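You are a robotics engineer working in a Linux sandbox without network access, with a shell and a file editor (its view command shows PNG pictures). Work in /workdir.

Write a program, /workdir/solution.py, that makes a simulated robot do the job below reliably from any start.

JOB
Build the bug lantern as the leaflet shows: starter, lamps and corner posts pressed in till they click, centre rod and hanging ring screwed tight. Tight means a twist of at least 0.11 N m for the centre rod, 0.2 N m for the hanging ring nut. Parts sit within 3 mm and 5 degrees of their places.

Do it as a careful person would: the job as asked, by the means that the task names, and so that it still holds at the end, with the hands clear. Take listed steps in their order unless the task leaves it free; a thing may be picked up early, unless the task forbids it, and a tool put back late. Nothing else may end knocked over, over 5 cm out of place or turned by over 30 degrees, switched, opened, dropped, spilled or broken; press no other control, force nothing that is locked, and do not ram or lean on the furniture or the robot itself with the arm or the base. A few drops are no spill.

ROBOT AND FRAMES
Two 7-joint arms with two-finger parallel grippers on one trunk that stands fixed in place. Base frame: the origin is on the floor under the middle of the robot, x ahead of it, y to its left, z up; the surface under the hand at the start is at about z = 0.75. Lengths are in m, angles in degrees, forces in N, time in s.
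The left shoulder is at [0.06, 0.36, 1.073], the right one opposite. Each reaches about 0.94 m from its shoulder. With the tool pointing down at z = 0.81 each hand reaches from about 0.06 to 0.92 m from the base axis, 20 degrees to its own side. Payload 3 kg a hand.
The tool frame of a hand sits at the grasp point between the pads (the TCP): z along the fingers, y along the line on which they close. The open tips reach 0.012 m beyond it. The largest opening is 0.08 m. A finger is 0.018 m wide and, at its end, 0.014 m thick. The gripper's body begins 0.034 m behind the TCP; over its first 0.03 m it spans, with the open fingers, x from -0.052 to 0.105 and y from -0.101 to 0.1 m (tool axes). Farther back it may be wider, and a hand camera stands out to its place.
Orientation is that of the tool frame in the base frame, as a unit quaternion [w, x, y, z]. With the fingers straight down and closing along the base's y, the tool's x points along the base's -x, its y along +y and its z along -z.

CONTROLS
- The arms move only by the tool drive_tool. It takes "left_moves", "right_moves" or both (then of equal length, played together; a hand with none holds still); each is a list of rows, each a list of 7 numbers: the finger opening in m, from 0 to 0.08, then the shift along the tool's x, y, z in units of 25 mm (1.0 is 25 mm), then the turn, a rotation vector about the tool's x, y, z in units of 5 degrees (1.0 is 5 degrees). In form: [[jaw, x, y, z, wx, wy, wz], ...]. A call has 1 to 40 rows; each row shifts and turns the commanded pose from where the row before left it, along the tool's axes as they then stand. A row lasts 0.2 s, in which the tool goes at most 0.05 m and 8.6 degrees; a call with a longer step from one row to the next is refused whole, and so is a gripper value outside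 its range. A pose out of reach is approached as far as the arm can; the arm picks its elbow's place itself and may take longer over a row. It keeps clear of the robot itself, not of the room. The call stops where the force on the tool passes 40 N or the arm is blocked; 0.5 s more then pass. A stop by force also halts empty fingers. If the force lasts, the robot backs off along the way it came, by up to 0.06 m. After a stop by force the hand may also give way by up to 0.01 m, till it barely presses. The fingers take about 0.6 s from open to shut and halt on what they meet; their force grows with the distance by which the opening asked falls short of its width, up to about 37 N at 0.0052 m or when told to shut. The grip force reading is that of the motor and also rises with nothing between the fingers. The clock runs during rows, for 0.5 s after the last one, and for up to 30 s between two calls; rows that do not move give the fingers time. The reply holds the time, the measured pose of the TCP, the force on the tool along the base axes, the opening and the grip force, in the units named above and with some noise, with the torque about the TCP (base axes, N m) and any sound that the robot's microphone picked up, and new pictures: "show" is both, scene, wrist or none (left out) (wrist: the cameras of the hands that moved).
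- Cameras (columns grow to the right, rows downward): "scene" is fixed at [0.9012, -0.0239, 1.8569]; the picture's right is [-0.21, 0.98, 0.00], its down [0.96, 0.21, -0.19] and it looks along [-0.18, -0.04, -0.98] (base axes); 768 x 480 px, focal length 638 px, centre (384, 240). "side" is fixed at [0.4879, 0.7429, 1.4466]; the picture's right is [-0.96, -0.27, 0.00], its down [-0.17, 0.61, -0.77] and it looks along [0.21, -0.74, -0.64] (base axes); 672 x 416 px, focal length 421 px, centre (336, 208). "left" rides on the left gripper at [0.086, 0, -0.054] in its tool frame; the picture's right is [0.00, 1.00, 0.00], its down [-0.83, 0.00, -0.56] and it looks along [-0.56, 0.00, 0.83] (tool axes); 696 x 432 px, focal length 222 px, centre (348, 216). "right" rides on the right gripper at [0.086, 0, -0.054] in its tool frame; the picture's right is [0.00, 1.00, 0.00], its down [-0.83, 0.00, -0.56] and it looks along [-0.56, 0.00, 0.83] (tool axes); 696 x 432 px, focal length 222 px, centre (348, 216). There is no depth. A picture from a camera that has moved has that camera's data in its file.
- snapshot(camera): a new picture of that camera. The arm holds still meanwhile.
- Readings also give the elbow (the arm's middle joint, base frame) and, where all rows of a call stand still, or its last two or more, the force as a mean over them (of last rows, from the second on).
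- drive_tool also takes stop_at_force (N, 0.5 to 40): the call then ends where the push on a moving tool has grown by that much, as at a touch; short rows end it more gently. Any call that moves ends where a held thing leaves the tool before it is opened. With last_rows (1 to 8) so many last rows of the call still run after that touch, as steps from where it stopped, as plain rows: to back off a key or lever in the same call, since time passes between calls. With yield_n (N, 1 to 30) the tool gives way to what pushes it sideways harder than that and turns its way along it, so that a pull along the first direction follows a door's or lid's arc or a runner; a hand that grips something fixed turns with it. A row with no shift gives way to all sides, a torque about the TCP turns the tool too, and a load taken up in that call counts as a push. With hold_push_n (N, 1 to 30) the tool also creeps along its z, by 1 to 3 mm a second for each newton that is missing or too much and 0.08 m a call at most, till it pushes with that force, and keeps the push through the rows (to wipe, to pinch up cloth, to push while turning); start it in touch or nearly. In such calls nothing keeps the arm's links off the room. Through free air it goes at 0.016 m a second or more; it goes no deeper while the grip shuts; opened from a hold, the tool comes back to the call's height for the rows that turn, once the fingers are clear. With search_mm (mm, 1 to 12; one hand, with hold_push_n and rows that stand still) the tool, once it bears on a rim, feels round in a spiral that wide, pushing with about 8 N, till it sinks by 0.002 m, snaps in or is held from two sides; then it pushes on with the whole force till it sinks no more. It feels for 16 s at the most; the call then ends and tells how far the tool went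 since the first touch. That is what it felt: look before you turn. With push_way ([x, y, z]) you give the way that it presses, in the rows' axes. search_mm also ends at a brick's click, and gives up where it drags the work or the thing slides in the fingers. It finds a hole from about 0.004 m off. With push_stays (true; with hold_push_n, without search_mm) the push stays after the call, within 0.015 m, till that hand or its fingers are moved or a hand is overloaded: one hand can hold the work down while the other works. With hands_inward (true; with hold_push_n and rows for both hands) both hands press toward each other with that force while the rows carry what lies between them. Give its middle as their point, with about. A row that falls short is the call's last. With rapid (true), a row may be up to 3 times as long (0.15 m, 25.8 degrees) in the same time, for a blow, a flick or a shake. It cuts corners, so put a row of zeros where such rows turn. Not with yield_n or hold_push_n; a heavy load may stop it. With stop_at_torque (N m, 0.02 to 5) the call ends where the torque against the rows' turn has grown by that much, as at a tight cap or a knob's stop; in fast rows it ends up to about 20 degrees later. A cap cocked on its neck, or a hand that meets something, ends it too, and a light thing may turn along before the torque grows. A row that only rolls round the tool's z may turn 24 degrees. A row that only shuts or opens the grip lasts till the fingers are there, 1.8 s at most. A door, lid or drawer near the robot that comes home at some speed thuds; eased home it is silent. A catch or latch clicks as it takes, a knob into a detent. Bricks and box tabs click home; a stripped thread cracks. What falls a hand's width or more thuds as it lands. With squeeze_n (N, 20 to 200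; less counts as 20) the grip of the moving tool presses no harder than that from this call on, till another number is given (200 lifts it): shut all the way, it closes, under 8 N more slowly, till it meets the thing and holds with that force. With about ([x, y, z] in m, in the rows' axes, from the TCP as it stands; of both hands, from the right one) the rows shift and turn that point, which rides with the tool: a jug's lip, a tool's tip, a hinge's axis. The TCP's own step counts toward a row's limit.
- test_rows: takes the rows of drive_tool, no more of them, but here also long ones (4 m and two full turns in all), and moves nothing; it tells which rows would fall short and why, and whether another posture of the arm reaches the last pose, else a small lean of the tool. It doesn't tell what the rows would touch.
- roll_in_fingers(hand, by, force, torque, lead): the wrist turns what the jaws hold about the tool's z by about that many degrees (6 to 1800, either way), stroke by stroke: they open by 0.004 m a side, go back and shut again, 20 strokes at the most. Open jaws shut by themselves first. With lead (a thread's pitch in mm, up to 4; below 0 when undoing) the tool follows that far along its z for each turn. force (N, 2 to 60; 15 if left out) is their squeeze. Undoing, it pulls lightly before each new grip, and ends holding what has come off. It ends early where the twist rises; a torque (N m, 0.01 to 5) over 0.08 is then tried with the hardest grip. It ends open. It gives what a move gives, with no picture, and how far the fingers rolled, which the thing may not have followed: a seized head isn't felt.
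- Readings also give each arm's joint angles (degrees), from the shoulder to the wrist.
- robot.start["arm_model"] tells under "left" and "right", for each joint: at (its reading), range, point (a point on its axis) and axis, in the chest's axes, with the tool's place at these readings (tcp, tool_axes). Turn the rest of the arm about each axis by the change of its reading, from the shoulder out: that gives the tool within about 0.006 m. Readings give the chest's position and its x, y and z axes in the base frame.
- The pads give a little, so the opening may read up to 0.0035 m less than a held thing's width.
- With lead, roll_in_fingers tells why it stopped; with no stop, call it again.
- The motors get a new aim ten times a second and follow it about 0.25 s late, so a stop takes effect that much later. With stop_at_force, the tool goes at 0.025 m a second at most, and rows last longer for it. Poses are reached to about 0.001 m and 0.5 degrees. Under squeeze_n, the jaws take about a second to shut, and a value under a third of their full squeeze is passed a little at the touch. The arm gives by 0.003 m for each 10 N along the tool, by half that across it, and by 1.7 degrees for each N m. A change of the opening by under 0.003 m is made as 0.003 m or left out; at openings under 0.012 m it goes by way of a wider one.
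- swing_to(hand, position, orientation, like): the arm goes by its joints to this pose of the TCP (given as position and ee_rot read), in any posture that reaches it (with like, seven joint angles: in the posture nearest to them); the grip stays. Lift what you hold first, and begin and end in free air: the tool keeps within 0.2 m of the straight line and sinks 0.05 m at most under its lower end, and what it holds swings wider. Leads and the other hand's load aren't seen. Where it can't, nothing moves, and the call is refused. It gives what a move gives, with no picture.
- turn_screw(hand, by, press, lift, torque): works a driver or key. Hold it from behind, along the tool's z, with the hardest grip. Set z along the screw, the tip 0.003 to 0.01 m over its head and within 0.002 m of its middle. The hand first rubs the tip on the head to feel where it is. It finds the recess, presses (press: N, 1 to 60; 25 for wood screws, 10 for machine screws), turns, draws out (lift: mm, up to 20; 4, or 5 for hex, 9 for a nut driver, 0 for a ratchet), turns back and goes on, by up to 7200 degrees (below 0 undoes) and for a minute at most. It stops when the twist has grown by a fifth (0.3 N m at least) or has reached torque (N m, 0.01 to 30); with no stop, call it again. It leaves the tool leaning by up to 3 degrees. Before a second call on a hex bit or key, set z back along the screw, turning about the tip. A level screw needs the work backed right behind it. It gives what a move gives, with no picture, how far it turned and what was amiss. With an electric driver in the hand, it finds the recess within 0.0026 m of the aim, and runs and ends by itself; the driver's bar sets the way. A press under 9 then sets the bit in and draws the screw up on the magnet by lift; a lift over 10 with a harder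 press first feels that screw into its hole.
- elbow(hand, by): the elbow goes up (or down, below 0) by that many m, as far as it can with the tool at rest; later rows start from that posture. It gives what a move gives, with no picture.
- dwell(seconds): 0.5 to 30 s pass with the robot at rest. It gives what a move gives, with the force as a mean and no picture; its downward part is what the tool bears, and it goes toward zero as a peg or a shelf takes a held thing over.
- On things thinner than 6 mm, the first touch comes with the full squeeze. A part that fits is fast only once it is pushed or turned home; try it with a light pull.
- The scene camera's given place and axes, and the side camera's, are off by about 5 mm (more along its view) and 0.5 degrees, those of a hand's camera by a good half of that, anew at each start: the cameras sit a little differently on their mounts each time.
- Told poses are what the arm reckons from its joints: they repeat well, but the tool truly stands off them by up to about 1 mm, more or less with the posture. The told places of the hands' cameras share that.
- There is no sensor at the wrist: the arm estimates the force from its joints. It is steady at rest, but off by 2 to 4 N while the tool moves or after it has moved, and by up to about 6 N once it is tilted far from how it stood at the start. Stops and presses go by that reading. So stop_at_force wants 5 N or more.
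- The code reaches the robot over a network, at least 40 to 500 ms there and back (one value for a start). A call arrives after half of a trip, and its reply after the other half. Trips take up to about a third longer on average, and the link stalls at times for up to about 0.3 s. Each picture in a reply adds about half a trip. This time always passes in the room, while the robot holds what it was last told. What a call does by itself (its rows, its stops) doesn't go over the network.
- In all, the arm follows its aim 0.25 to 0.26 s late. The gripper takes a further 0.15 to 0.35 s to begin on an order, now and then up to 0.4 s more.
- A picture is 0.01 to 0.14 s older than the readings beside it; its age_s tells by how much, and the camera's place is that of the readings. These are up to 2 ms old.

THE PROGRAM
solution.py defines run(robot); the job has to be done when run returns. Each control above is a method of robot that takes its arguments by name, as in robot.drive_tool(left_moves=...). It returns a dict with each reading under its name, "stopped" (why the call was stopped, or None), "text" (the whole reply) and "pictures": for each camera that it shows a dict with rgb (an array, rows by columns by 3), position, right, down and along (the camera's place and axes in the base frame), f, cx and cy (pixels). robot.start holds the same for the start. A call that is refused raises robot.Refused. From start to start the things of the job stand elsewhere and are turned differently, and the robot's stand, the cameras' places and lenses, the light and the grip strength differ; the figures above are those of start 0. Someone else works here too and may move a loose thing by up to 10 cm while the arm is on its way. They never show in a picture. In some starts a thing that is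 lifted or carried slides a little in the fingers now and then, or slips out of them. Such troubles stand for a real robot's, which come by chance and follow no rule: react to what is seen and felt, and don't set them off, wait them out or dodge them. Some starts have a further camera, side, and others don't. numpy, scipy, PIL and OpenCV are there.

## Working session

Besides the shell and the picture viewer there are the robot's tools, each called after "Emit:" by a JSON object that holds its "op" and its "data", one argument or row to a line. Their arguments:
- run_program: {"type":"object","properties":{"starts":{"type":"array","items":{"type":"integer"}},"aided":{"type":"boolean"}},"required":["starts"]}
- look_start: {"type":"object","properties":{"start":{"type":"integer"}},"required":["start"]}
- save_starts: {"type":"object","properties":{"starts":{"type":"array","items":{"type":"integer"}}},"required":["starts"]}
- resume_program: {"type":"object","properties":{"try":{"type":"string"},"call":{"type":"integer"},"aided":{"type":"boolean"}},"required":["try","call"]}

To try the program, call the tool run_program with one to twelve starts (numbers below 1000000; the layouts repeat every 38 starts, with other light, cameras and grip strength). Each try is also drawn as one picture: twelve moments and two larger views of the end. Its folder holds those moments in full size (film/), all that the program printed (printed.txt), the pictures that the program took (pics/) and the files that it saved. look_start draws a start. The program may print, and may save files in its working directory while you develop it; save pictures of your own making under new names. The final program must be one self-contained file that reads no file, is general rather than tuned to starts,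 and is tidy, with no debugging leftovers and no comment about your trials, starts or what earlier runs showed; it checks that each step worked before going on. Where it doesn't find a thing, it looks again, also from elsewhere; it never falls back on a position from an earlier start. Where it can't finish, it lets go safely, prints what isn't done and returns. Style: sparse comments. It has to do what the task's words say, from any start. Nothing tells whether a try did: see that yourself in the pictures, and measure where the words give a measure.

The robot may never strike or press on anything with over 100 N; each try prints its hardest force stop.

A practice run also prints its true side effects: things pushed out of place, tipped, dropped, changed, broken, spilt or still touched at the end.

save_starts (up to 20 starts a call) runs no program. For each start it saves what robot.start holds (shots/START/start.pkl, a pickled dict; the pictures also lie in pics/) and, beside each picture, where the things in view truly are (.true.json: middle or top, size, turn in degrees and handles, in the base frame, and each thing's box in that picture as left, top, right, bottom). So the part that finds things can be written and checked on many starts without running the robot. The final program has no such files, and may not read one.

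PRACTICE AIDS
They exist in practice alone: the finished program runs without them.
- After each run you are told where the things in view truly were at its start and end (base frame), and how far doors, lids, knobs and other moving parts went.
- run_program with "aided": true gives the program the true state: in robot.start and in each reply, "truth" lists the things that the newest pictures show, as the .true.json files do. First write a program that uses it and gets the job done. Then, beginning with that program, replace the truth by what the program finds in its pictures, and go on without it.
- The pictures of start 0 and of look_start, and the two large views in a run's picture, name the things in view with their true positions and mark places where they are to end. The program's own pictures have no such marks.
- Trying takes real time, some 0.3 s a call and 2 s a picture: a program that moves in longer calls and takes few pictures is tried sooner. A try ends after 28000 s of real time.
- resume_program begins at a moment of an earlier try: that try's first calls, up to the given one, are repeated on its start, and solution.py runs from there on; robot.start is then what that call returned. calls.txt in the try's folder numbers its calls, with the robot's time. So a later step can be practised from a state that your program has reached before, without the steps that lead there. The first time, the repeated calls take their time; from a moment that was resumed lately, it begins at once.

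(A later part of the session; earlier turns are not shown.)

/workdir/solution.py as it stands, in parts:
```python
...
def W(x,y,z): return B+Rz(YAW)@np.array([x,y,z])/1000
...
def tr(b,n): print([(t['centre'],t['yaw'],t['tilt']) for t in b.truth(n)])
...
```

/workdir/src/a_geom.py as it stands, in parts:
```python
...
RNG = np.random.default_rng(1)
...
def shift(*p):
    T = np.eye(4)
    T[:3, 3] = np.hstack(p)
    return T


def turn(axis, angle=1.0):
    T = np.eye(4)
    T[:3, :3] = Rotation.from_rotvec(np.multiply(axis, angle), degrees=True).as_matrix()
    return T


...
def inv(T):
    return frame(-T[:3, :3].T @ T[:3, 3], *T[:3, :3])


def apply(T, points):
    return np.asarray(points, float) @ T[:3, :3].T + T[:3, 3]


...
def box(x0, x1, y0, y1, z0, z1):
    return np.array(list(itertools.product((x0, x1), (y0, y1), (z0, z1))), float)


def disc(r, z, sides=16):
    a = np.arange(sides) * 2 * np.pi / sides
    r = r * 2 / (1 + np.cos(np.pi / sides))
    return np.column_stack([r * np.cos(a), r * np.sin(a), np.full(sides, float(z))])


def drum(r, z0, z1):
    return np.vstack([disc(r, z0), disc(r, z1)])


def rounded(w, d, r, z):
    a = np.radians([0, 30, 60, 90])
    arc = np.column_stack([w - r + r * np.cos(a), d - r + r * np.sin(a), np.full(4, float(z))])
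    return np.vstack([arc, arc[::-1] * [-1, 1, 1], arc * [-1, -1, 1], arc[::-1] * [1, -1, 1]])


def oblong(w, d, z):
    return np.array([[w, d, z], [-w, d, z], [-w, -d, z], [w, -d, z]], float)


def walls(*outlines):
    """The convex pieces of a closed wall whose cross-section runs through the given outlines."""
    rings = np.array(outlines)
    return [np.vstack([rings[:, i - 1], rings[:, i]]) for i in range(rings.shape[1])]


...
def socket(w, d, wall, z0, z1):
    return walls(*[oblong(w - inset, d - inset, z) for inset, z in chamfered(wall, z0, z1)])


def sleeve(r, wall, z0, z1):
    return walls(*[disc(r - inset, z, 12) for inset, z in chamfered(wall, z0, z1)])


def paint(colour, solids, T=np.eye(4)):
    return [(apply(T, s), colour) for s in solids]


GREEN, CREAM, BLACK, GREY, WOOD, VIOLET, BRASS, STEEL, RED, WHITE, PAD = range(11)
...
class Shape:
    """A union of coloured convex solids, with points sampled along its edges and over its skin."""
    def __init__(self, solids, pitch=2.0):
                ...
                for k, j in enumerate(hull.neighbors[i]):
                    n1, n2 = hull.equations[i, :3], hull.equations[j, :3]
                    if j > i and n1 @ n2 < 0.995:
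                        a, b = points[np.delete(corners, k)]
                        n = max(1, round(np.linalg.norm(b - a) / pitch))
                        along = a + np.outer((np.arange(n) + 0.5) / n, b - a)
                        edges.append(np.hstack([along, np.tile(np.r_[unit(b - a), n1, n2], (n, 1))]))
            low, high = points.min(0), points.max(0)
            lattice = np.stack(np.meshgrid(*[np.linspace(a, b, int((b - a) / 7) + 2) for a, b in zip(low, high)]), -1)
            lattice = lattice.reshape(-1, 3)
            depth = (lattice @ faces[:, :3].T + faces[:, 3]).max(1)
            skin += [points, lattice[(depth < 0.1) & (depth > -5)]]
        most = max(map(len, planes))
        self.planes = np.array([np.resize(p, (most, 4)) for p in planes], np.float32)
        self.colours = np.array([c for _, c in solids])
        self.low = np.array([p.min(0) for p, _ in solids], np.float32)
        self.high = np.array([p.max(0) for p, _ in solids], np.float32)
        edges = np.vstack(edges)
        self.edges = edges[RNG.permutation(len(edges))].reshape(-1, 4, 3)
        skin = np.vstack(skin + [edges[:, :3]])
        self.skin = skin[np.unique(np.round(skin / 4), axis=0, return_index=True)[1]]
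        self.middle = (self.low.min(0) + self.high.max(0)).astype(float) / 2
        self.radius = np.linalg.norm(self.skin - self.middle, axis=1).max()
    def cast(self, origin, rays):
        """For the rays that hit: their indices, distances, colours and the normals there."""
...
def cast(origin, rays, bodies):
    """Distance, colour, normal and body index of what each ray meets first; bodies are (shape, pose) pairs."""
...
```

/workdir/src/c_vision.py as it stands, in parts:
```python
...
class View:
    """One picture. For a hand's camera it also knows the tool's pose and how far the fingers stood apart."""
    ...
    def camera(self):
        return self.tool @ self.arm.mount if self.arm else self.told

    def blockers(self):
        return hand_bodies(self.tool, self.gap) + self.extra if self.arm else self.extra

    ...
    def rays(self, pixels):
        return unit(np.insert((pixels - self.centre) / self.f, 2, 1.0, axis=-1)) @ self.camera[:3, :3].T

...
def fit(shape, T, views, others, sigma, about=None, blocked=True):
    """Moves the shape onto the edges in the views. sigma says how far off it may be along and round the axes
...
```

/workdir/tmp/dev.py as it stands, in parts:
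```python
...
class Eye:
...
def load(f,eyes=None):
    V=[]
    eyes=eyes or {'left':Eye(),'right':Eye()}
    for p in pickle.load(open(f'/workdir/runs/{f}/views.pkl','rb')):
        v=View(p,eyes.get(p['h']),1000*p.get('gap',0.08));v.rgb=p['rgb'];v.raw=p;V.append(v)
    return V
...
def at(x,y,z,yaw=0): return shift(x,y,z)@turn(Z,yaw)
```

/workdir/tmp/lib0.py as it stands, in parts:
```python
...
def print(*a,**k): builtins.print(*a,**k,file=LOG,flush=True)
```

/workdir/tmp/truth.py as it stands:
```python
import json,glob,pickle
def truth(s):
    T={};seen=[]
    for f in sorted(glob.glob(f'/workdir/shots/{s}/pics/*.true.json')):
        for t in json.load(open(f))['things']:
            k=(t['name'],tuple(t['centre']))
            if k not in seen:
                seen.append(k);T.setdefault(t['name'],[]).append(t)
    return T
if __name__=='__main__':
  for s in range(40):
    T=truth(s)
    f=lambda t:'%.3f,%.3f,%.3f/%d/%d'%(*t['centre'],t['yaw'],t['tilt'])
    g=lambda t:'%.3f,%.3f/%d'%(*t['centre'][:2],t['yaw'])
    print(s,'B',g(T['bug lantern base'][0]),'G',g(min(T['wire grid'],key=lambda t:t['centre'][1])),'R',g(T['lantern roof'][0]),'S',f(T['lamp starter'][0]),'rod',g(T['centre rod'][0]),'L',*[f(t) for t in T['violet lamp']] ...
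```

View /workdir/tmp/a.jpg

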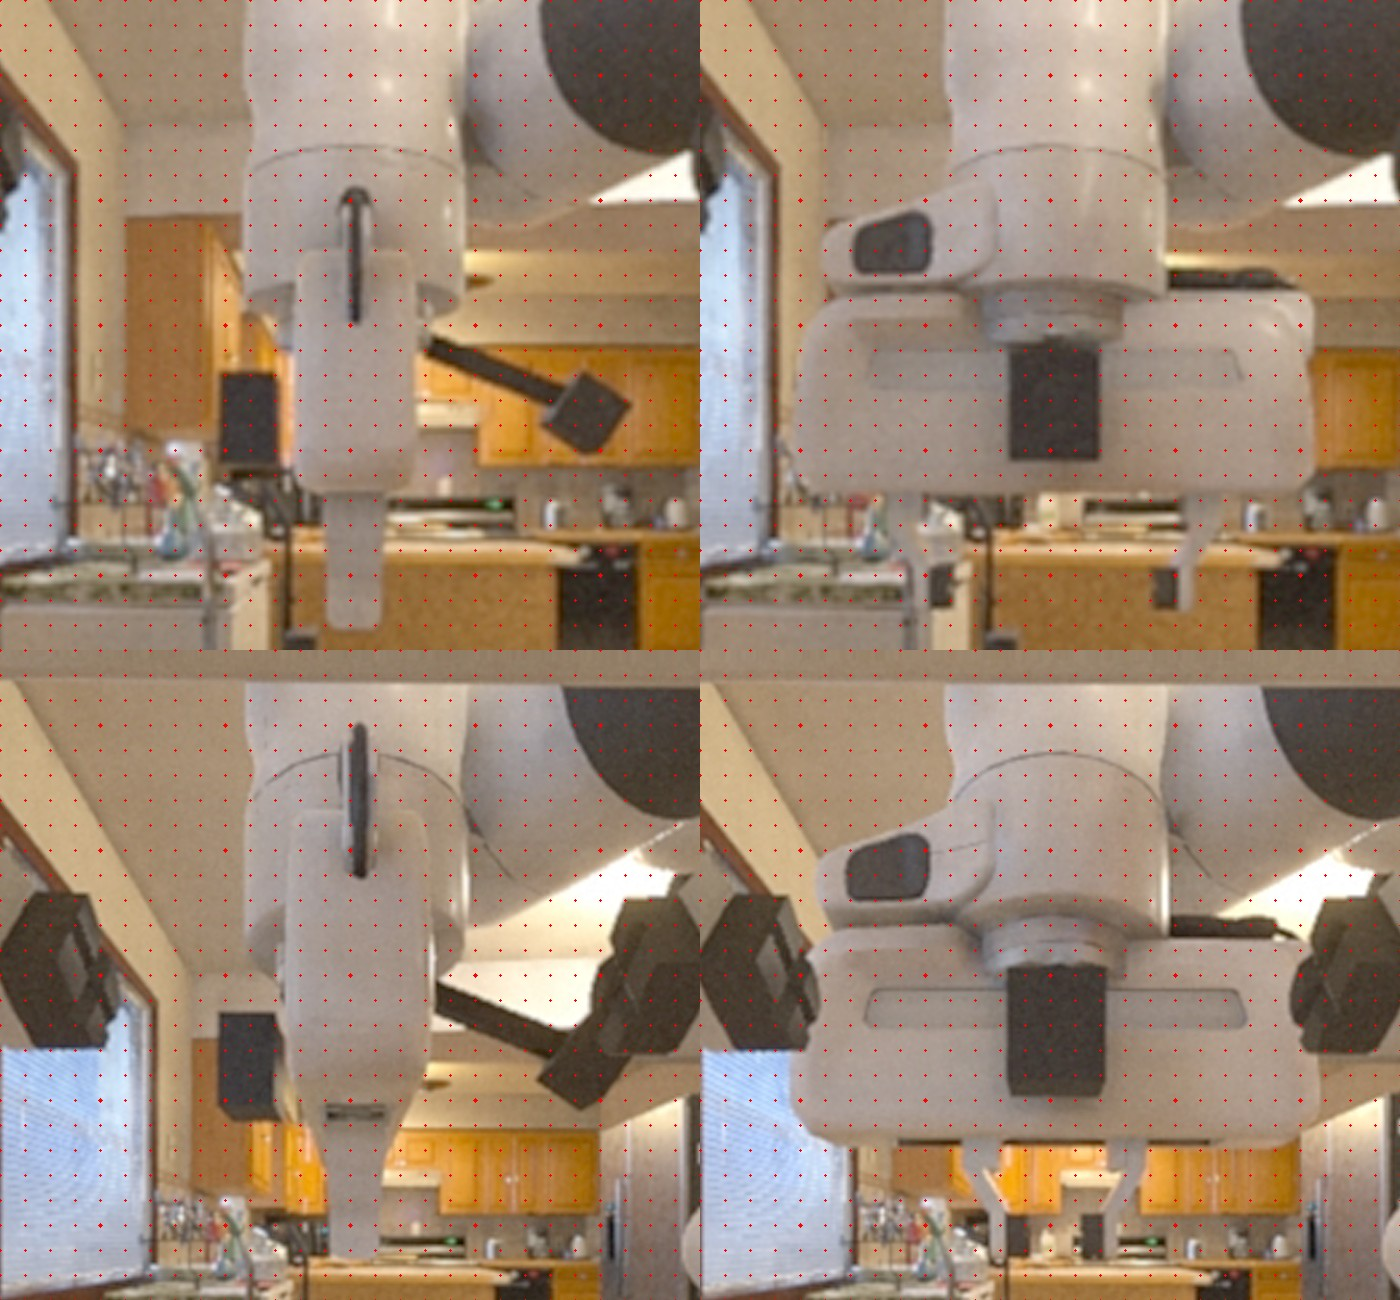

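```bash
cd /workdir; cat > tmp/t9.py <<'E'
exec(open('/workdir/tmp/dev.py').read())
d=pickle.load(open('shots/3/start.pkl','rb'))
for h in ('left','right'):
    m=d['arm_model'][h];print({k:np.round(v,3).tolist() for k,v in m.items()})
print(d['chest position'],d['chest axes'])
for f in ('007_start3','009_start79','009_start117','009_start231','009_start3','009_start41'):
    last=None
    for v in load(f):
        if 'q' in v.raw and (last is None or abs(np.array(v.raw['q'])-last).max()>12):
            last=np.array(v.raw['q']);print(f[4:],v.raw['h'][0],v.tool[:3,3].round(),v.tool[:3,2].round(2),v.tool[:3,0].round(1),last.round())
import collections
print(np.array([pickle.load(open(f'shots/{s}/start.pkl','rb'))['chest position'] for s in range(0,38,3)]).T*1000)
E
python3 tmp/t9.py; python3 tmp/truth.py | head -38 | cut -c1-170
```

```text
0 B 0.753,-0.001/-80 G 0.668,0.154/0 R 0.685,-0.212/0 S 0.620,-0.405,0.771/0/0 rod 0.805,-0.325/0 L 0.909,-0.415,0.758/38/92 0.807,-0.427,0.806/-85/0
1 B 0.716,0.095/-92 G 0.668,0.254/0 R 0.657,-0.124/90 S 0.610,-0.302,0.771/0/0 rod 0.795,-0.223/0 L 0.890,-0.207,0.758/97/92 0.756,-0.387,0.758/-175/92
2 B 0.732,0.065/-91 G 0.668,0.204/0 R 0.678,-0.172/0 S 0.612,-0.365,0.771/0/0 rod 0.797,-0.286/0 L 0.902,-0.394,0.758/48/92 0.916,-0.192,0.758/70/92
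3 B 0.693,0.056/-91 G 0.668,0.204/0 R 0.685,-0.162/0 S 0.620,-0.355,0.771/0/0 rod 0.805,-0.275/0 L 0.874,-0.203,0.758/-99/92 0.879,-0.329,0.758/-112/92
4 B 0.756,-0.008/-92 G 0.718,0.154/0 R 0.735,-0.212/0 S 0.670,-0.405,0.771/0/0 rod 0.855,-0.325/0 L 0.796,-0.487,0.758/175/92 0.952,-0.419,0.758/-78/92
5 B 0.736,0.157/-83 G 0.668,0.304/0 R 0.685,-0.062/0 S 0.620,-0.255,0.771/0/0 rod 0.805,-0.175/0 L 0.895,-0.124,0.758/-97/92 0.878,-0.185,0.802/-117/0
6 B 0.688,0.095/-96 G 0.668,0.254/0 R 0.685,-0.112/0 S 0.620,-0.305,0.771/0/0 rod 0.805,-0.225/0 L 0.878,-0.263,0.802/-175/0 0.911,-0.175,0.758/80/92
7 B 0.760,0.048/-102 G 0.668,0.204/0 R 0.737,-0.153/-178 S 0.620,-0.355,0.771/0/0 rod 0.805,-0.275/0 L 0.862,-0.363,0.758/79/92 0.905,-0.259,0.758/113/92
8 B 0.767,0.042/-86 G 0.668,0.204/0 R 0.713,-0.167/-8 S 0.613,-0.360,0.771/-1/0 rod 0.800,-0.284/-1 L 0.733,-0.348,0.806/-1/0 0.899,-0.250,0.758/-121/92
9 B 0.716,0.057/-93 G 0.668,0.204/0 R 0.674,-0.169/175 S 0.620,-0.355,0.771/0/0 rod 0.805,-0.275/0 L 0.893,-0.302,0.758/65/92 0.864,-0.191,0.758/-80/92
10 B 0.706,0.001/-85 G 0.668,0.154/0 R 0.681,-0.210/-2 S 0.609,-0.401,0.771/-2/0 rod 0.797,-0.327/-2 L 0.861,-0.261,0.758/105/92 0.900,-0.383,0.758/122/92
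11 B 0.717,0.051/-92 G 0.668,0.204/0 R 0.685,-0.162/0 S 0.620,-0.355,0.771/0/0 rod 0.805,-0.275/0 L 0.740,-0.340,0.806/0/0 0.901,-0.213,0.758/71/92
12 B 0.721,0.101/-91 G 0.668,0.254/0 R 0.685,-0.112/0 S 0.620,-0.305,0.771/0/0 rod 0.805,-0.225/0 L 0.900,-0.156,0.758/156/92 0.886,-0.295,0.758/-111/92
13 B 0.756,-0.013/-93 G 0.718,0.154/0 R 0.731,-0.217/1 S 0.669,-0.411,0.771/1/0 rod 0.853,-0.328/1 L 0.900,-0.455,0.758/-105/92 0.913,-0.297,0.758/-103/92
14 B 0.710,0.099/-172 G 0.668,0.254/0 R 0.685,-0.112/0 S 0.620,-0.305,0.771/0/0 rod 0.805,-0.225/0 L 0.904,-0.235,0.758/-103/92 0.866,-0.345,0.758/-144/92
15 B 0.711,0.098/-89 G 0.668,0.254/0 R 0.677,-0.101/0 S 0.612,-0.294,0.771/0/0 rod 0.797,-0.214/0 L 0.905,-0.283,0.758/-116/92 0.746,-0.365,0.758/-179/92
16 B 0.732,0.097/-89 G 0.668,0.254/0 R 0.685,-0.112/0 S 0.620,-0.305,0.771/0/0 rod 0.805,-0.225/0 L 0.740,-0.290,0.806/0/0 0.900,-0.207,0.758/-115/92
17 B 0.763,0.093/-94 G 0.668,0.254/0 R 0.685,-0.112/0 S 0.620,-0.305,0.771/0/0 rod 0.805,-0.225/0 L 0.909,-0.237,0.758/108/92 0.870,-0.384,0.758/162/92
18 B 0.736,0.055/-95 G 0.668,0.204/0 R 0.677,-0.158/2 S 0.618,-0.353,0.771/2/0 rod 0.800,-0.267/2 L 0.902,-0.355,0.758/-166/92 0.904,-0.227,0.758/-86/92
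19 B 0.728,-0.011/-90 G 0.668,0.154/0 R 0.673,-0.221/1 S 0.613,-0.416,0.771/1/0 rod 0.796,-0.331/1 L 0.732,-0.398,0.806/1/0 0.882,-0.251,0.758/72/92
20 B 0.740,0.107/-94 G 0.689,0.253/2 R 0.673,-0.125/3 S 0.617,-0.321,0.771/3/0 rod 0.798,-0.233/3 L 0.904,-0.326,0.758/42/92 0.903,-0.154,0.758/-150/92
21 B 0.754,0.047/97 G 0.679,0.203/-1 R 0.685,-0.162/0 S 0.620,-0.355,0.771/0/0 rod 0.805,-0.275/0 L 0.908,-0.396,0.758/-106/92 0.874,-0.182,0.758/92/92
22 B 0.727,-0.010/85 G 0.718,0.154/0 R 0.729,-0.218/0 S 0.666,-0.411,0.771/0/0 rod 0.850,-0.330/0 L 0.815,-0.388,0.806/101/0 0.926,-0.458,0.758/29/92
23 B 0.734,-0.048/-86 G 0.668,0.104/0 R 0.685,-0.262/0 S 0.620,-0.455,0.771/0/0 rod 0.805,-0.375/0 L 0.915,-0.297,0.758/81/92 0.901,-0.409,0.758/-159/92
24 B 0.689,0.053/-85 G 0.668,0.204/0 R 0.685,-0.162/0 S 0.620,-0.355,0.771/0/0 rod 0.805,-0.275/0 L 0.756,-0.415,0.758/-177/92 0.915,-0.233,0.758/-72/92
25 B 0.712,0.099/-92 G 0.668,0.254/0 R 0.667,-0.119/4 S 0.616,-0.316,0.771/4/0 rod 0.795,-0.223/4 L 0.913,-0.193,0.758/-30/92 0.776,-0.363,0.758/3/92
26 B 0.732,0.011/177 G 0.668,0.154/0 R 0.678,-0.213/1 S 0.616,-0.407,0.771/1/0 rod 0.799,-0.325/1 L 0.916,-0.439,0.758/-80/92 0.795,-0.390,0.806/1/0
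27 B 0.693,-0.004/-81 G 0.668,0.154/0 R 0.685,-0.212/0 S 0.620,-0.405,0.771/0/0 rod 0.805,-0.325/0 L 0.874,-0.292,0.802/94/0 0.909,-0.395,0.758/102/92
28 B 0.729,0.000/-168 G 0.718,0.154/0 R 0.732,-0.225/0 S 0.669,-0.418,0.771/0/0 rod 0.853,-0.337/0 L 0.925,-0.290,0.758/87/92 0.957,-0.405,0.802/54/0
29 B 0.818,0.100/-89 G 0.718,0.254/0 R 0.724,-0.102/1 S 0.662,-0.296,0.771/1/0 rod 0.846,-0.213/1 L 0.834,-0.382,0.758/0/92 0.946,-0.350,0.758/-93/92
30 B 0.771,0.097/-91 G 0.668,0.254/0 R 0.677,-0.112/5 S 0.628,-0.310,0.771/5/0 rod 0.806,-0.215/5 L 0.895,-0.343,0.758/31/92 0.890,-0.168,0.758/83/92
31 B 0.717,0.058/100 G 0.668,0.204/0 R 0.685,-0.162/0 S 0.620,-0.355,0.771/0/0 rod 0.805,-0.275/0 L 0.895,-0.197,0.758/-134/92 0.797,-0.381,0.806/-82/0
32 B 0.702,0.044/-97 G 0.668,0.204/0 R 0.675,-0.171/2 S 0.617,-0.367,0.771/2/0 rod 0.799,-0.280/2 L 0.912,-0.300,0.758/81/92 0.767,-0.344,0.806/-37/0
33 B 0.723,0.055/-89 G 0.668,0.204/0 R 0.686,-0.153/1 S 0.625,-0.347,0.771/1/0 rod 0.808,-0.263/1 L 0.745,-0.330,0.806/1/0 0.917,-0.367,0.758/16/92
34 B 0.763,0.049/-94 G 0.668,0.204/0 R 0.685,-0.162/0 S 0.620,-0.355,0.771/0/0 rod 0.805,-0.275/0 L 0.904,-0.226,0.758/71/92 0.865,-0.375,0.758/86/92
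35 B 0.686,0.046/-175 G 0.668,0.204/0 R 0.685,-0.162/0 S 0.620,-0.355,0.771/0/0 rod 0.805,-0.275/0 L 0.709,-0.441,0.758/174/92 0.898,-0.245,0.758/-106/92
36 B 0.718,0.006/-83 G 0.668,0.154/0 R 0.685,-0.212/0 S 0.620,-0.405,0.771/0/0 rod 0.805,-0.325/0 L 0.728,-0.423,0.806/82/0 0.802,-0.426,0.806/-1/0
37 B 0.713,0.050/79 G 0.668,0.204/0 R 0.685,-0.162/0 S 0.620,-0.355,0.771/0/0 rod 0.805,-0.275/0 L 0.786,-0.380,0.806/99/0 0.897,-0.326,0.758/-134/92Traceback (most recent call last):
  File "/workdir/tmp/t9.py", line 4, in <module>
    m=d['arm_model'][h];print({k:np.round(v,3).tolist() for k,v in m.items()})
                                 ~~~~~~~~^^^^^
    return _wrapfunc(a, 'round', decimals=decimals, out=out)
    return _wrapit(obj, method, *args, **kwds)
    result = getattr(arr, method)(*args, **kwds)
numpy._core._exceptions._UFuncOutputCastingError: Cannot cast ufunc 'multiply' output from dtype('float64') to dtype('bool') with casting rule 'same_kind'
```

```bash
cd /workdir; sed -i "s/np.round(v,3).tolist() for k,v in m.items()/v for k,v in m.items() if h=='left' or k in ('axis','range')/" tmp/t9.py; python3 tmp/t9.py
```

```text
{'at': [-0.85, -13.73, 4.77, 141.6, 1.09, 51.99, 3.02], 'range': [[-164.0, 164.0], [-99.0, 99.0], [-164.0, 164.0], [6.0, 174.0], [-164.0, 164.0], [-33.0, 179.0], [-209.0, 119.0]], 'point': [[0.06, 0.36, 0.0], [0.06, 0.36, 0.0], [-0.015, 0.3589, 0.307], [0.065, 0.3532, 0.3265], [0.4181, 0.3332, 0.1556], [0.4181, 0.3332, 0.1556], [0.5061, 0.329, 0.0487]], 'axis': [[0.0, 0.0, -1.0], [-0.0149, 0.9999, 0.0], [0.2372, 0.0035, -0.9714], [0.066, 0.9976, 0.0197], [-0.7879, 0.04, 0.6144], [0.0543, 0.9985, 0.0048], [-0.0019, -0.0047, 1.0]], 'slides': [False, False, False, False, False, False, False], 'tcp': [0.5063, 0.3294, -0.0513], 'tool_axes':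 [[-1.0, 0.0016, -0.0019], [0.0016, 1.0, 0.0047], [0.0019, 0.0047, -1.0]]}
{'range': [[-164.0, 164.0], [-99.0, 99.0], [-164.0, 164.0], [6.0, 174.0], [-164.0, 164.0], [-33.0, 179.0], [-209.0, 119.0]], 'axis': [[0.0, 0.0, 1.0], [-0.3371, 0.9415, 0.0], [-0.0471, -0.0169, 0.9987], [-0.4091, 0.9125, -0.0039], [0.7549, 0.3361, -0.5632], [-0.4066, 0.9136, 0.0001], [-0.0001, 0.0001, -1.0]]}
[0.0001, -0.0001, 1.073] [[1.0, -0.0004, 0.0], [0.0004, 1.0, 0.0], [0.0, 0.0, 1.0]]
start3 l [ 500.  101. 1121.] [ 0.   -0.83 -0.56] [ 0.   0.6 -0.8] [  37.  -15.  -19.  137.   63.   56. -109.]
start3 l [658.  57. 904.] [-0. -0. -1.] [-1.  0.  0.] [ 39.  33. -13.  98.  10.  50.  21.]
start3 l [705.  57. 834.] [-0. -0. -1.] [-1.  0.  0.] [ 34.  46. -12.  86.  11.  49.  19.]
start3 l [718.  57. 846.] [-0.34 -0.   -0.94] [-0.9  0.   0.3] [26. 64. -7. 49. 14. 86. 19.]
start3 l [664.  57. 845.] [ 0.42 -0.   -0.91] [-0.9  0.  -0.4] [ 51.  37. -23. 114.   2.  10.  32.]
start3 l [678.  72. 884.] [-0. -0. -1.] [-0.7  0.7 -0. ] [ 25.  36.  -0.  96.   0.  49. -20.]
start3 l [693.  55. 851.] [-0. -0. -1.] [-0.  1. -0.] [ 20.  42.   7.  89.  -6.  48. -61.]
start3 l [693.  22. 856.] [-0.    0.5  -0.87] [-0.   0.9  0.5] [ 36.  58.  -4.  60. -22.  81. -48.]
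start3 l [708.  72. 884.] [ 0. -0. -1.] [0.7 0.7 0. ] [  12.   41.   15.   88.  -12.   53. -104.]
start3 l [691.  57. 851.] [ 0.  0. -1.] [1. 0. 0.] [   7.   44.   23.   90.  -21.   50. -142.]
start3 l [657.  57. 846.] [ 0.5  -0.   -0.87] [0.9 0.  0.5] [  30.   34.   -7.  113.  -55.   11. -102.]
start3 l [693. 112. 933.] [-0.  0. -1.] [0. 1. 0.] [ 18.  31.   4.  95.  -2.  54. -67.]
start3 l [638.  57. 934.] [ 0.  0. -1.] [-1. -0. -0.] [ 37.  27. -11. 103.   6.  51.  24.]
start3 l [676.  27. 905.] [-0.  0. -1.] [-0.5 -0.9  0. ] [ 44.  39. -19.  89.  14.  54.  80.]
start3 l [630. 122. 820.] [ 0.    0.01 -1.  ] [-1.  0. -0.] [ 32.  33.  -9. 112.   8.  36.  16.]
start79 l [795. 210. 862.] [-0.  0. -1.] [-1.  0.  0.] [ 8. 50.  5. 73. -5. 57. 14.]
start79 r [ 681. -153.  999.] [-0.    0.35 -0.94] [ 0.  -0.9 -0.3] [ -0.  21.  16. 105.  18.  52. -86.]
start79 l [795. 290. 863.] [ 0.  0. -1.] [-1. -0. -0.] [ 3. 48.  3. 78. -3. 55.  7.]
start79 l [629. 122. 910.] [ 0.  0. -1.] [-1.  0. -0.] [ 15.  23.   8. 112.  -5.  45.  25.]
start79 r [ 681. -153.  999.] [-0.    0.35 -0.94] [ 0.  -0.9 -0.3] [ -0.  21.  16. 105.  18.  52. -86.]
start79 l [664. 309. 847.] [ 0.01  0.   -1.  ] [-1. -0. -0.] [  3.  28.   2. 115.  -2.  36.   6.]
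start79 l [694. 120. 995.] [-0.  0. -1.] [-1.  0.  0.] [14. 27.  7. 93. -4. 61. 22.]
start79 r [ 681. -153. 1000.] [-0.    0.35 -0.94] [ 0.  -0.9 -0.3] [ -0.  21.  16. 105.  18.  52. -86.]
start79 l [693. 120. 888.] [-0.01  0.   -1.  ] [-1.  0.  0.] [15. 35.  7. 96. -5. 49. 22.]
start79 r [ 680. -153. 1000.] [-0.    0.35 -0.94] [ 0.  -0.9 -0.3] [ -0.  21.  16. 105.  18.  52. -86.]
start79 l [694. 120. 987.] [-0.  0. -1.] [-1.  0.  0.] [15. 27.  7. 93. -4. 60. 22.]
start117 l [667. 205. 848.] [-0. -0. -1.] [-1. -0.  0.] [-11.  34.  27. 109. -23.  41.  29.]
start117 l [720.  56. 896.] [-0.  0. -1.] [0. 1. 0.] [ -5.  51.  42.  80. -36.  62. -48.]
start117 r [ 679. -154. 1000.] [ 0.    0.34 -0.94] [-0.  -0.9 -0.3] [  3.  20.  13. 105.  19.  52. -86.]
start117 l [721.  56. 963.] [ 0.  0. -1.] [0. 1. 0.] [ -6.  46.  43.  78. -32.  68. -50.]
start231 r [ 844. -224.  849.] [ 0.37  0.33 -0.87] [-0.6 -0.6 -0.5] [ -3.  52.  15.  83.  16.  22. -52.]
start3 r [ 804. -275.  899.] [ 0.  0. -1.] [-1. -0. -0.] [ 8. 47. -2. 73.  1. 60.  6.]
start3 r [690.  53. 938.] [ 0.  0. -1.] [-1.  0. -0.] [31. 46.  3. 69. -2. 65. 34.]
start3 l [679. 266. 970.] [ 0.   -0.34 -0.94] [ 0.   0.9 -0.3] [-10.  20.  16. 110.  19.  51. -98.]
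start3 r [691.  54. 914.] [-0.  0. -1.] [-1. -0.  0.] [31. 48.  3. 70. -2. 63. 34.]
start3 l [679. 266. 970.] [ 0.   -0.34 -0.94] [ 0.   0.9 -0.3] [-10.  20.  16. 110.  19.  51. -98.]
start41 r [ 618. -356.  785.] [-0. -0. -1.] [-1. -0.  0.] [  2.  30.  -1. 124.   1.  26.  -0.]
start41 r [644.  56. 828.] [-0. -0. -1.] [-1. -0.  0.] [31. 47.  6. 84. -5. 49. 38.]
start41 l [680. 266. 971.] [-0.   -0.34 -0.94] [ 0.   0.9 -0.3] [ -7.  20.  12. 109.  20.  52. -98.]
start41 r [644.  56. 906.] [-0. -0. -1.] [-1. -0.  0.] [31. 40.  6. 84. -5. 56. 38.]
[[   0.     0.1    0.1   -0.1   -0.2   -0.     0.1   -0.1    0.     0.    -0.2    0.1   -0.2]
 [   0.    -0.1   -0.1    0.     0.2   -0.1   -0.1   -0.    -0.1   -0.    -0.1   -0.2    0.2]
 [1072.7 1073.  1073.1 1073.  1073.  1073.1 1073.  1072.7 1072.9 1073.  1073.1 1073.1 1073.1]]
```

```bash
cd /workdir; cat > src/b_shapes.py <<'E'


# ---------------------------------------------------------------- the hand and the kit

def finger_shape():
    def slab(x, *section):
        return np.array([(s * x - 0.5, y, z) for y, z in section for s in (-1, 1)])

    body = [slab(8.75, (9.55, 10), (14.5, 10), (14.6, -5.5), (9.55, -5.5)),
            slab(9.4, (8.1, -5.5), (15.3, -5.5), (26.2, -21.8), (17.1, -21.8)),
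            slab(9.4, (12.5, -24), (26.2, -21.8), (26.2, -34), (11, -34))]
    return paint(PAD, [slab(8.75, (0, 10), (9.55, 10), (9.55, -5.2), (0, -5.2))]) + paint(WHITE, body)


def finger_pair(gap):
    """Both fingers, with only those edges that stand out clearly in the hand's own camera."""
    shape = Shape([((s + [0, gap / 2, 0]) * [1, side, 1], c) for s, c in finger_shape() for side in (1, -1)], 1.0)
    y, z, lengthwise = abs(shape.edges[:, 0, 1]) - gap / 2, shape.edges[:, 0, 2], abs(shape.edges[:, 1, 1]) < 0.9
    shape.edges = shape.edges[(y > 2.5) & ((z > -19) | ((y > 20) & (z > -30) & lengthwise))]
    return shape


FINGERS = [Shape([(s * [1, side, 1], c) for s, c in finger_shape()], 3.0) for side in (1, -1)]
HAND_BOXES = [(-20, 20, -103, 103, -48, -34), (-26, 26, -104, 104, -104, -48), (-53, -26, -17, 17, -82, -44),
              (74, 114, -15, 15, -84, -46), (26, 56, -8, 8, -100, -76), (56, 80, -8, 8, -90, -66),
              (-45, 45, -45, 45, -260, -94), (-75, -20, -80, -20, -150, -104)]
PALM = Shape(paint(WHITE, [box(-15, 15, -100, 100, -60, -34)]), 20.0)
BODY = Shape(paint(WHITE, [box(*b) for b in HAND_BOXES]), 6.0)


def finger_bodies(tool, gap):
    return [(FINGERS[0], tool @ shift(0, gap / 2, 0)), (FINGERS[1], tool @ shift(0, -gap / 2, 0))]


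FLOOR = 30.0
QUARTERS = [turn(Z, a) for a in (0, 90, 180, 270)]
HALVES = QUARTERS[::2]
ROUND = [turn(Z, a) for a in range(0, 360, 30)]


def base_solids():
    slab = [rounded(78.5, 78.5, 1, 0), rounded(81.5, 81.5, 4, 3), rounded(81.5, 81.5, 4, 28.5),
            rounded(80, 80, 2.5, FLOOR)]
    solids = paint(GREEN, [np.vstack(slab)])
    for T in QUARTERS:
        solids += paint(GREEN, socket(13.3, 13.3, 3, FLOOR, 44), T @ shift(66, 66, 0))
        solids += paint(GREEN, [box(62.2, 70, -52.7, 52.7, FLOOR, 43.7)], T)
    for T in HALVES:
        solids += paint(BLACK, socket(48.5, 5, 3, FLOOR, 42), T @ shift(0, 28.5, 0))
        solids += paint(CREAM, socket(12.5, 19.5, 3.1, FLOOR, 43), T @ shift(34, 0, 0))
    return solids + paint(CREAM, sleeve(13.4, 2.8, FLOOR, 41), shift(0, -48, 0)) + paint(STEEL, [drum(3.1, FLOOR, 41)])


def tray_solids():
    rim = walls(rounded(125.5, 165.5, 13, 0), rounded(125.5, 165.5, 13, 11.5), rounded(123.5, 163.5, 11, 11.5),
                rounded(123.5, 163.5, 11, 0))
    return paint(GREY, [np.vstack([rounded(123.5, 163.5, 11, 0), rounded(123.5, 163.5, 11, 4)])] + rim)


def plate_solids(colour, w, h, bars, bar):
    rails = [box(-w, w, -1.5, 1.5, 0, 13.5), box(-w, w, -1.5, 1.5, h - 13.5, h)]
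    rails += [box(x, x + 8, -1.5, 1.5, 13.5, h - 13.5) for x in (-w, w - 8)]
    places = np.linspace(8 - w, w - 8, bars + 2)[1:-1]
    return paint(colour, rails + [box(x - bar, x + bar, -1.2, 1.2, 13.5, h - 13.5) for x in places])


def lamp_solids():
    tube = np.vstack([disc(6.25, 24, 12), disc(6.25, 99, 12), disc(4.7, 103, 12), disc(2, 105, 12)])
    return paint(CREAM, [box(-8.8, 8.8, -16, 16, 0, 24)]) + paint(VIOLET, [tube + [0, 7.2, 0], tube - [0, 7.2, 0]])


def ring_solids():
    hoop = walls(*[disc(13.6 + 2.2 * np.cos(a), 2.2 * np.sin(a), 14) for a in np.arange(10) * np.pi / 5])
    return paint(BRASS, [drum(12, 0, 16.5)]) + paint(BRASS, hoop, shift(0, 0, 31) @ turn(Y, 90))


def roof_solids():
    boss = walls(disc(13.8, 17), disc(13.8, 36), disc(3.6, 36), disc(3.6, 17))
    return paint(GREEN, [np.vstack([oblong(84, 84, 0), oblong(84, 84, 8.3), oblong(12, 12, 22)])] + boss)


RACK_SLOTS = {'wire grid': [shift(-42, y, 4) for y in (-126, -76)],
              'corner post': [shift(85, y, 4) for y in (-120, -40, 40, 120)],
              'guard panel': [shift(-42, y, 4) for y in (-22, 28, 78, 128)]}
ROD_SLOT = shift(95, -45, 4)


def rack_solids():
    sizes = {'wire grid': (48, 4.6), 'corner post': (13.2, 13.2), 'guard panel': (63, 4.6)}
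    return tray_solids() + [s for name, slots in RACK_SLOTS.items() for T in slots
                            for s in paint(GREY, socket(*sizes[name], 2.6, 0, 16), T)]


def holder_solids():
    lamps = [s for x in (30, 90) for s in paint(GREY, socket(12, 19.5, 3, 4, 12), shift(x, -110, 0))]
    return tray_solids() + lamps + paint(GREY, sleeve(11, 3, 0, 21), ROD_SLOT)


BASE = Shape(base_solids())
RACK = Shape(rack_solids(), 4.0)
TRAY = Shape(holder_solids(), 3.0)
ROD = Shape(paint(STEEL, [drum(7, 0, 89), drum(9.2, 89, 114.5), drum(2.5, 114.5, 160)]))
STARTER = Shape(paint(CREAM, [drum(10.4, 0, 20.3), drum(10.4, 27.3, 34)]) + paint(RED, [drum(10.4, 20.3, 27.3)]), 1.0)
LAMP = Shape(lamp_solids(), 1.5)
GRID = Shape(plate_solids(STEEL, 45, 100, 0, 0), 1.5)
POST = Shape(paint(BLACK, [box(-5.1, 5.1, -5.1, 5.1, 0, 120)] + [apply(T, box(2.6, 10, 2.6, 10, 0, 120)) for T in QUARTERS]))
PANEL = Shape(plate_solids(GREEN, 60, 104, 8, 1.5))
ROOF = Shape(roof_solids())
RING = Shape(ring_solids(), 1.0)
E
python3 - <<'E'
s=open('/workdir/src/a_geom.py').read()
a=s.index("            lattice = np.stack");b=s.index("        most = max")
s=s[:a]+'''            lattice = np.stack(np.meshgrid(*[np.linspace(a, b, int((b - a) / 7) + 2) for a, b in zip(low, high)]), -1)
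            lattice = lattice.reshape(-1, 3)
            height = lattice @ faces[:, :3].T + faces[:, 3]
            lattice -= height.max(1, keepdims=True) * faces[height.argmax(1), :3]
            on = (abs(height.max(1)) < 4) & ((lattice @ faces[:, :3].T + faces[:, 3]).max(1) < 0.2)
            skin += [points, lattice[on]]
'''+s[b:]
open('/workdir/src/a_geom.py','w').write(s)
s=open('/workdir/src/c_vision.py').read()
s=s.replace("return hand_bodies(self.tool, self.gap) + self.extra if self.arm else self.extra","return self.extra + ([(PALM, self.tool)] + finger_bodies(self.tool, self.gap) if self.arm else [])")
open('/workdir/src/c_vision.py','w').write(s)
E
cat >> tmp/dev.py <<'E'
import truth as tr
SH={'bug lantern base':BASE,'guard panel':PANEL,'wire grid':GRID,'lantern roof':ROOF,'corner post':POST,'violet lamp':LAMP,'lamp starter':STARTER,'centre rod':ROD}
def true_pose(t):
    h=t['size'][2]*500;T=at(*np.array(t['centre'])*1000,t['yaw'])
    return T@turn(Y,t['tilt'])@shift(0,0,-h)
def true_world(s):
    Tr=tr.truth(s);W={k:[true_pose(t) for t in v] for k,v in Tr.items()}
    g=min(W['wire grid'],key=lambda T:T[1,3]);p=max(W['corner post'],key=lambda T:T[1,3]);W['rack']=[g@inv(RACK_SLOTS['wire grid'][0])];W['tray']=[W['centre rod'][0]@inv(ROD_SLOT)]
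    return W
SH.update(rack=RACK,tray=TRAY)
def start_views(s,cal=True):
    d=pickle.load(open(f'/workdir/shots/{s}/start.pkl','rb'));V={}
    for h,p in d['pictures'].items():
        v=V[h]=View(p,Eye() if h in('left','right') else None,80);v.rgb=p['rgb']
        if v.arm and cal:
            T,q,H=fit(PAIR80,v.tool,[v],[],[3,3,3,.1,.1,.1],about=v.camera,blocked=False);v.arm.mount=inv(T)@v.told
    return d,V
PAIR80=finger_pair(80)
E
cat > tmp/t10.py <<'E'
exec(open('/workdir/tmp/dev.py').read())
import matplotlib;matplotlib.use('Agg')
E
python3 tmp/t10.py 2>&1 | tail -1
cat > tmp/t10.py <<'E'
exec(open('/workdir/tmp/dev.py').read())
names='GREEN CREAM BLACK GREY WOOD VIOLET BRASS STEEL RED WHITE PAD'.split();S={k:[] for k in range(11)};refs=[]
for s in range(0,38):
    d,V=start_views(s);W=true_world(s);B=[(SH[k],T) for k,v in W.items() for T in v]
    for h in ('left','right'):
        v=V[h];px=np.stack(np.meshgrid(np.arange(0,696,2),np.arange(0,432,2)),-1).reshape(-1,2).astype(float);r=v.rays(px);o=v.camera[:3,3]
        dep,col,nor,own=cast(o,r,B+v.blockers());P=o+dep[:,None]*r
        col[(own<0)&~((P[:,0]>600)&(P[:,0]<880)&(abs(P[:,1]-50)<500))]=-1;col=col.reshape(216,348);im=v.image[::2,::2]
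        ref=np.median(im[col==WOOD],0);refs.append(ref)
        for k in range(11):
            m=cv2.erode((col==k).astype(np.uint8),np.ones((2,2) if k in(RED,VIOLET,CREAM) else (3,3),np.uint8))>0
            if m.sum()>3: x=np.log(im[m]+8)-np.log(ref+8);S[k].append(x[RNG.integers(len(x),size=60)])
print('ref',np.percentile(refs,[0,10,50,90,100],axis=0).T)
im=np.full((700,1400,3),255,np.uint8)
for k in range(11):
    if not S[k]: continue
    x=np.vstack(S[k]);F=np.c_[x.mean(1),x[:,0]-x[:,1],x[:,2]-x[:,1]];print(names[k],*[np.percentile(F[:,i],[5,25,50,75,95]) for i in range(3)])
E
time python3 tmp/t10.py
```

```text
ModuleNotFoundError: No module named 'matplotlib'
ref [[ 98.28 108.19 125.76 143.14 160.63]
 [ 61.46  77.34  87.35  98.79 116.11]
 [ 31.14  41.1   50.03  58.51  68.42]]
GREEN [-1.3  -0.8  -0.58 -0.44 -0.29] [-0.74 -0.66 -0.62 -0.57 -0.41] [-0.1   0.04  0.1   0.16  0.29]
CREAM [-0.56 -0.18  0.06  0.31  0.56] [-0.27 -0.22 -0.19 -0.16 -0.1 ] [0.11 0.21 0.27 0.33 0.4 ]
BLACK [-1.69 -1.34 -1.14 -0.95 -0.62] [-0.32 -0.24 -0.21 -0.17 -0.1 ] [0.15 0.25 0.31 0.37 0.52]
GREY [-0.37 -0.06  0.13  0.26  0.38] [-0.22 -0.19 -0.17 -0.15 -0.12] [0.14 0.23 0.26 0.29 0.35]
WOOD [-0.4  -0.1   0.02  0.12  0.26] [-0.08 -0.02  0.    0.02  0.05] [-0.12 -0.06 -0.01  0.04  0.18]
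VIOLET [-0.45 -0.18 -0.02  0.11  0.3 ] [-0.18 -0.11 -0.08 -0.05  0.  ] [0.48 0.72 0.82 0.88 0.97]
STEEL [-0.58 -0.46 -0.34 -0.17  0.12] [-0.31 -0.23 -0.19 -0.15 -0.1 ] [0.08 0.16 0.23 0.3  0.46]
RED [-1.   -0.75 -0.63 -0.22  0.1 ] [-0.14  0.04  0.4   0.58  0.7 ] [0.02 0.14 0.2  0.27 0.33]
WHITE [-0.1   0.16  0.37  0.52  0.69] [-0.25 -0.21 -0.19 -0.16 -0.1 ] [0.18 0.26 0.29 0.33 0.41]
PAD [-0.98 -0.75 -0.64 -0.52 -0.24] [-0.35 -0.22 -0.19 -0.17 -0.12] [0.19 0.27 0.31 0.4  0.58]
real	0m17.987s
user	0m29.895s
sys	0m0.861s
```

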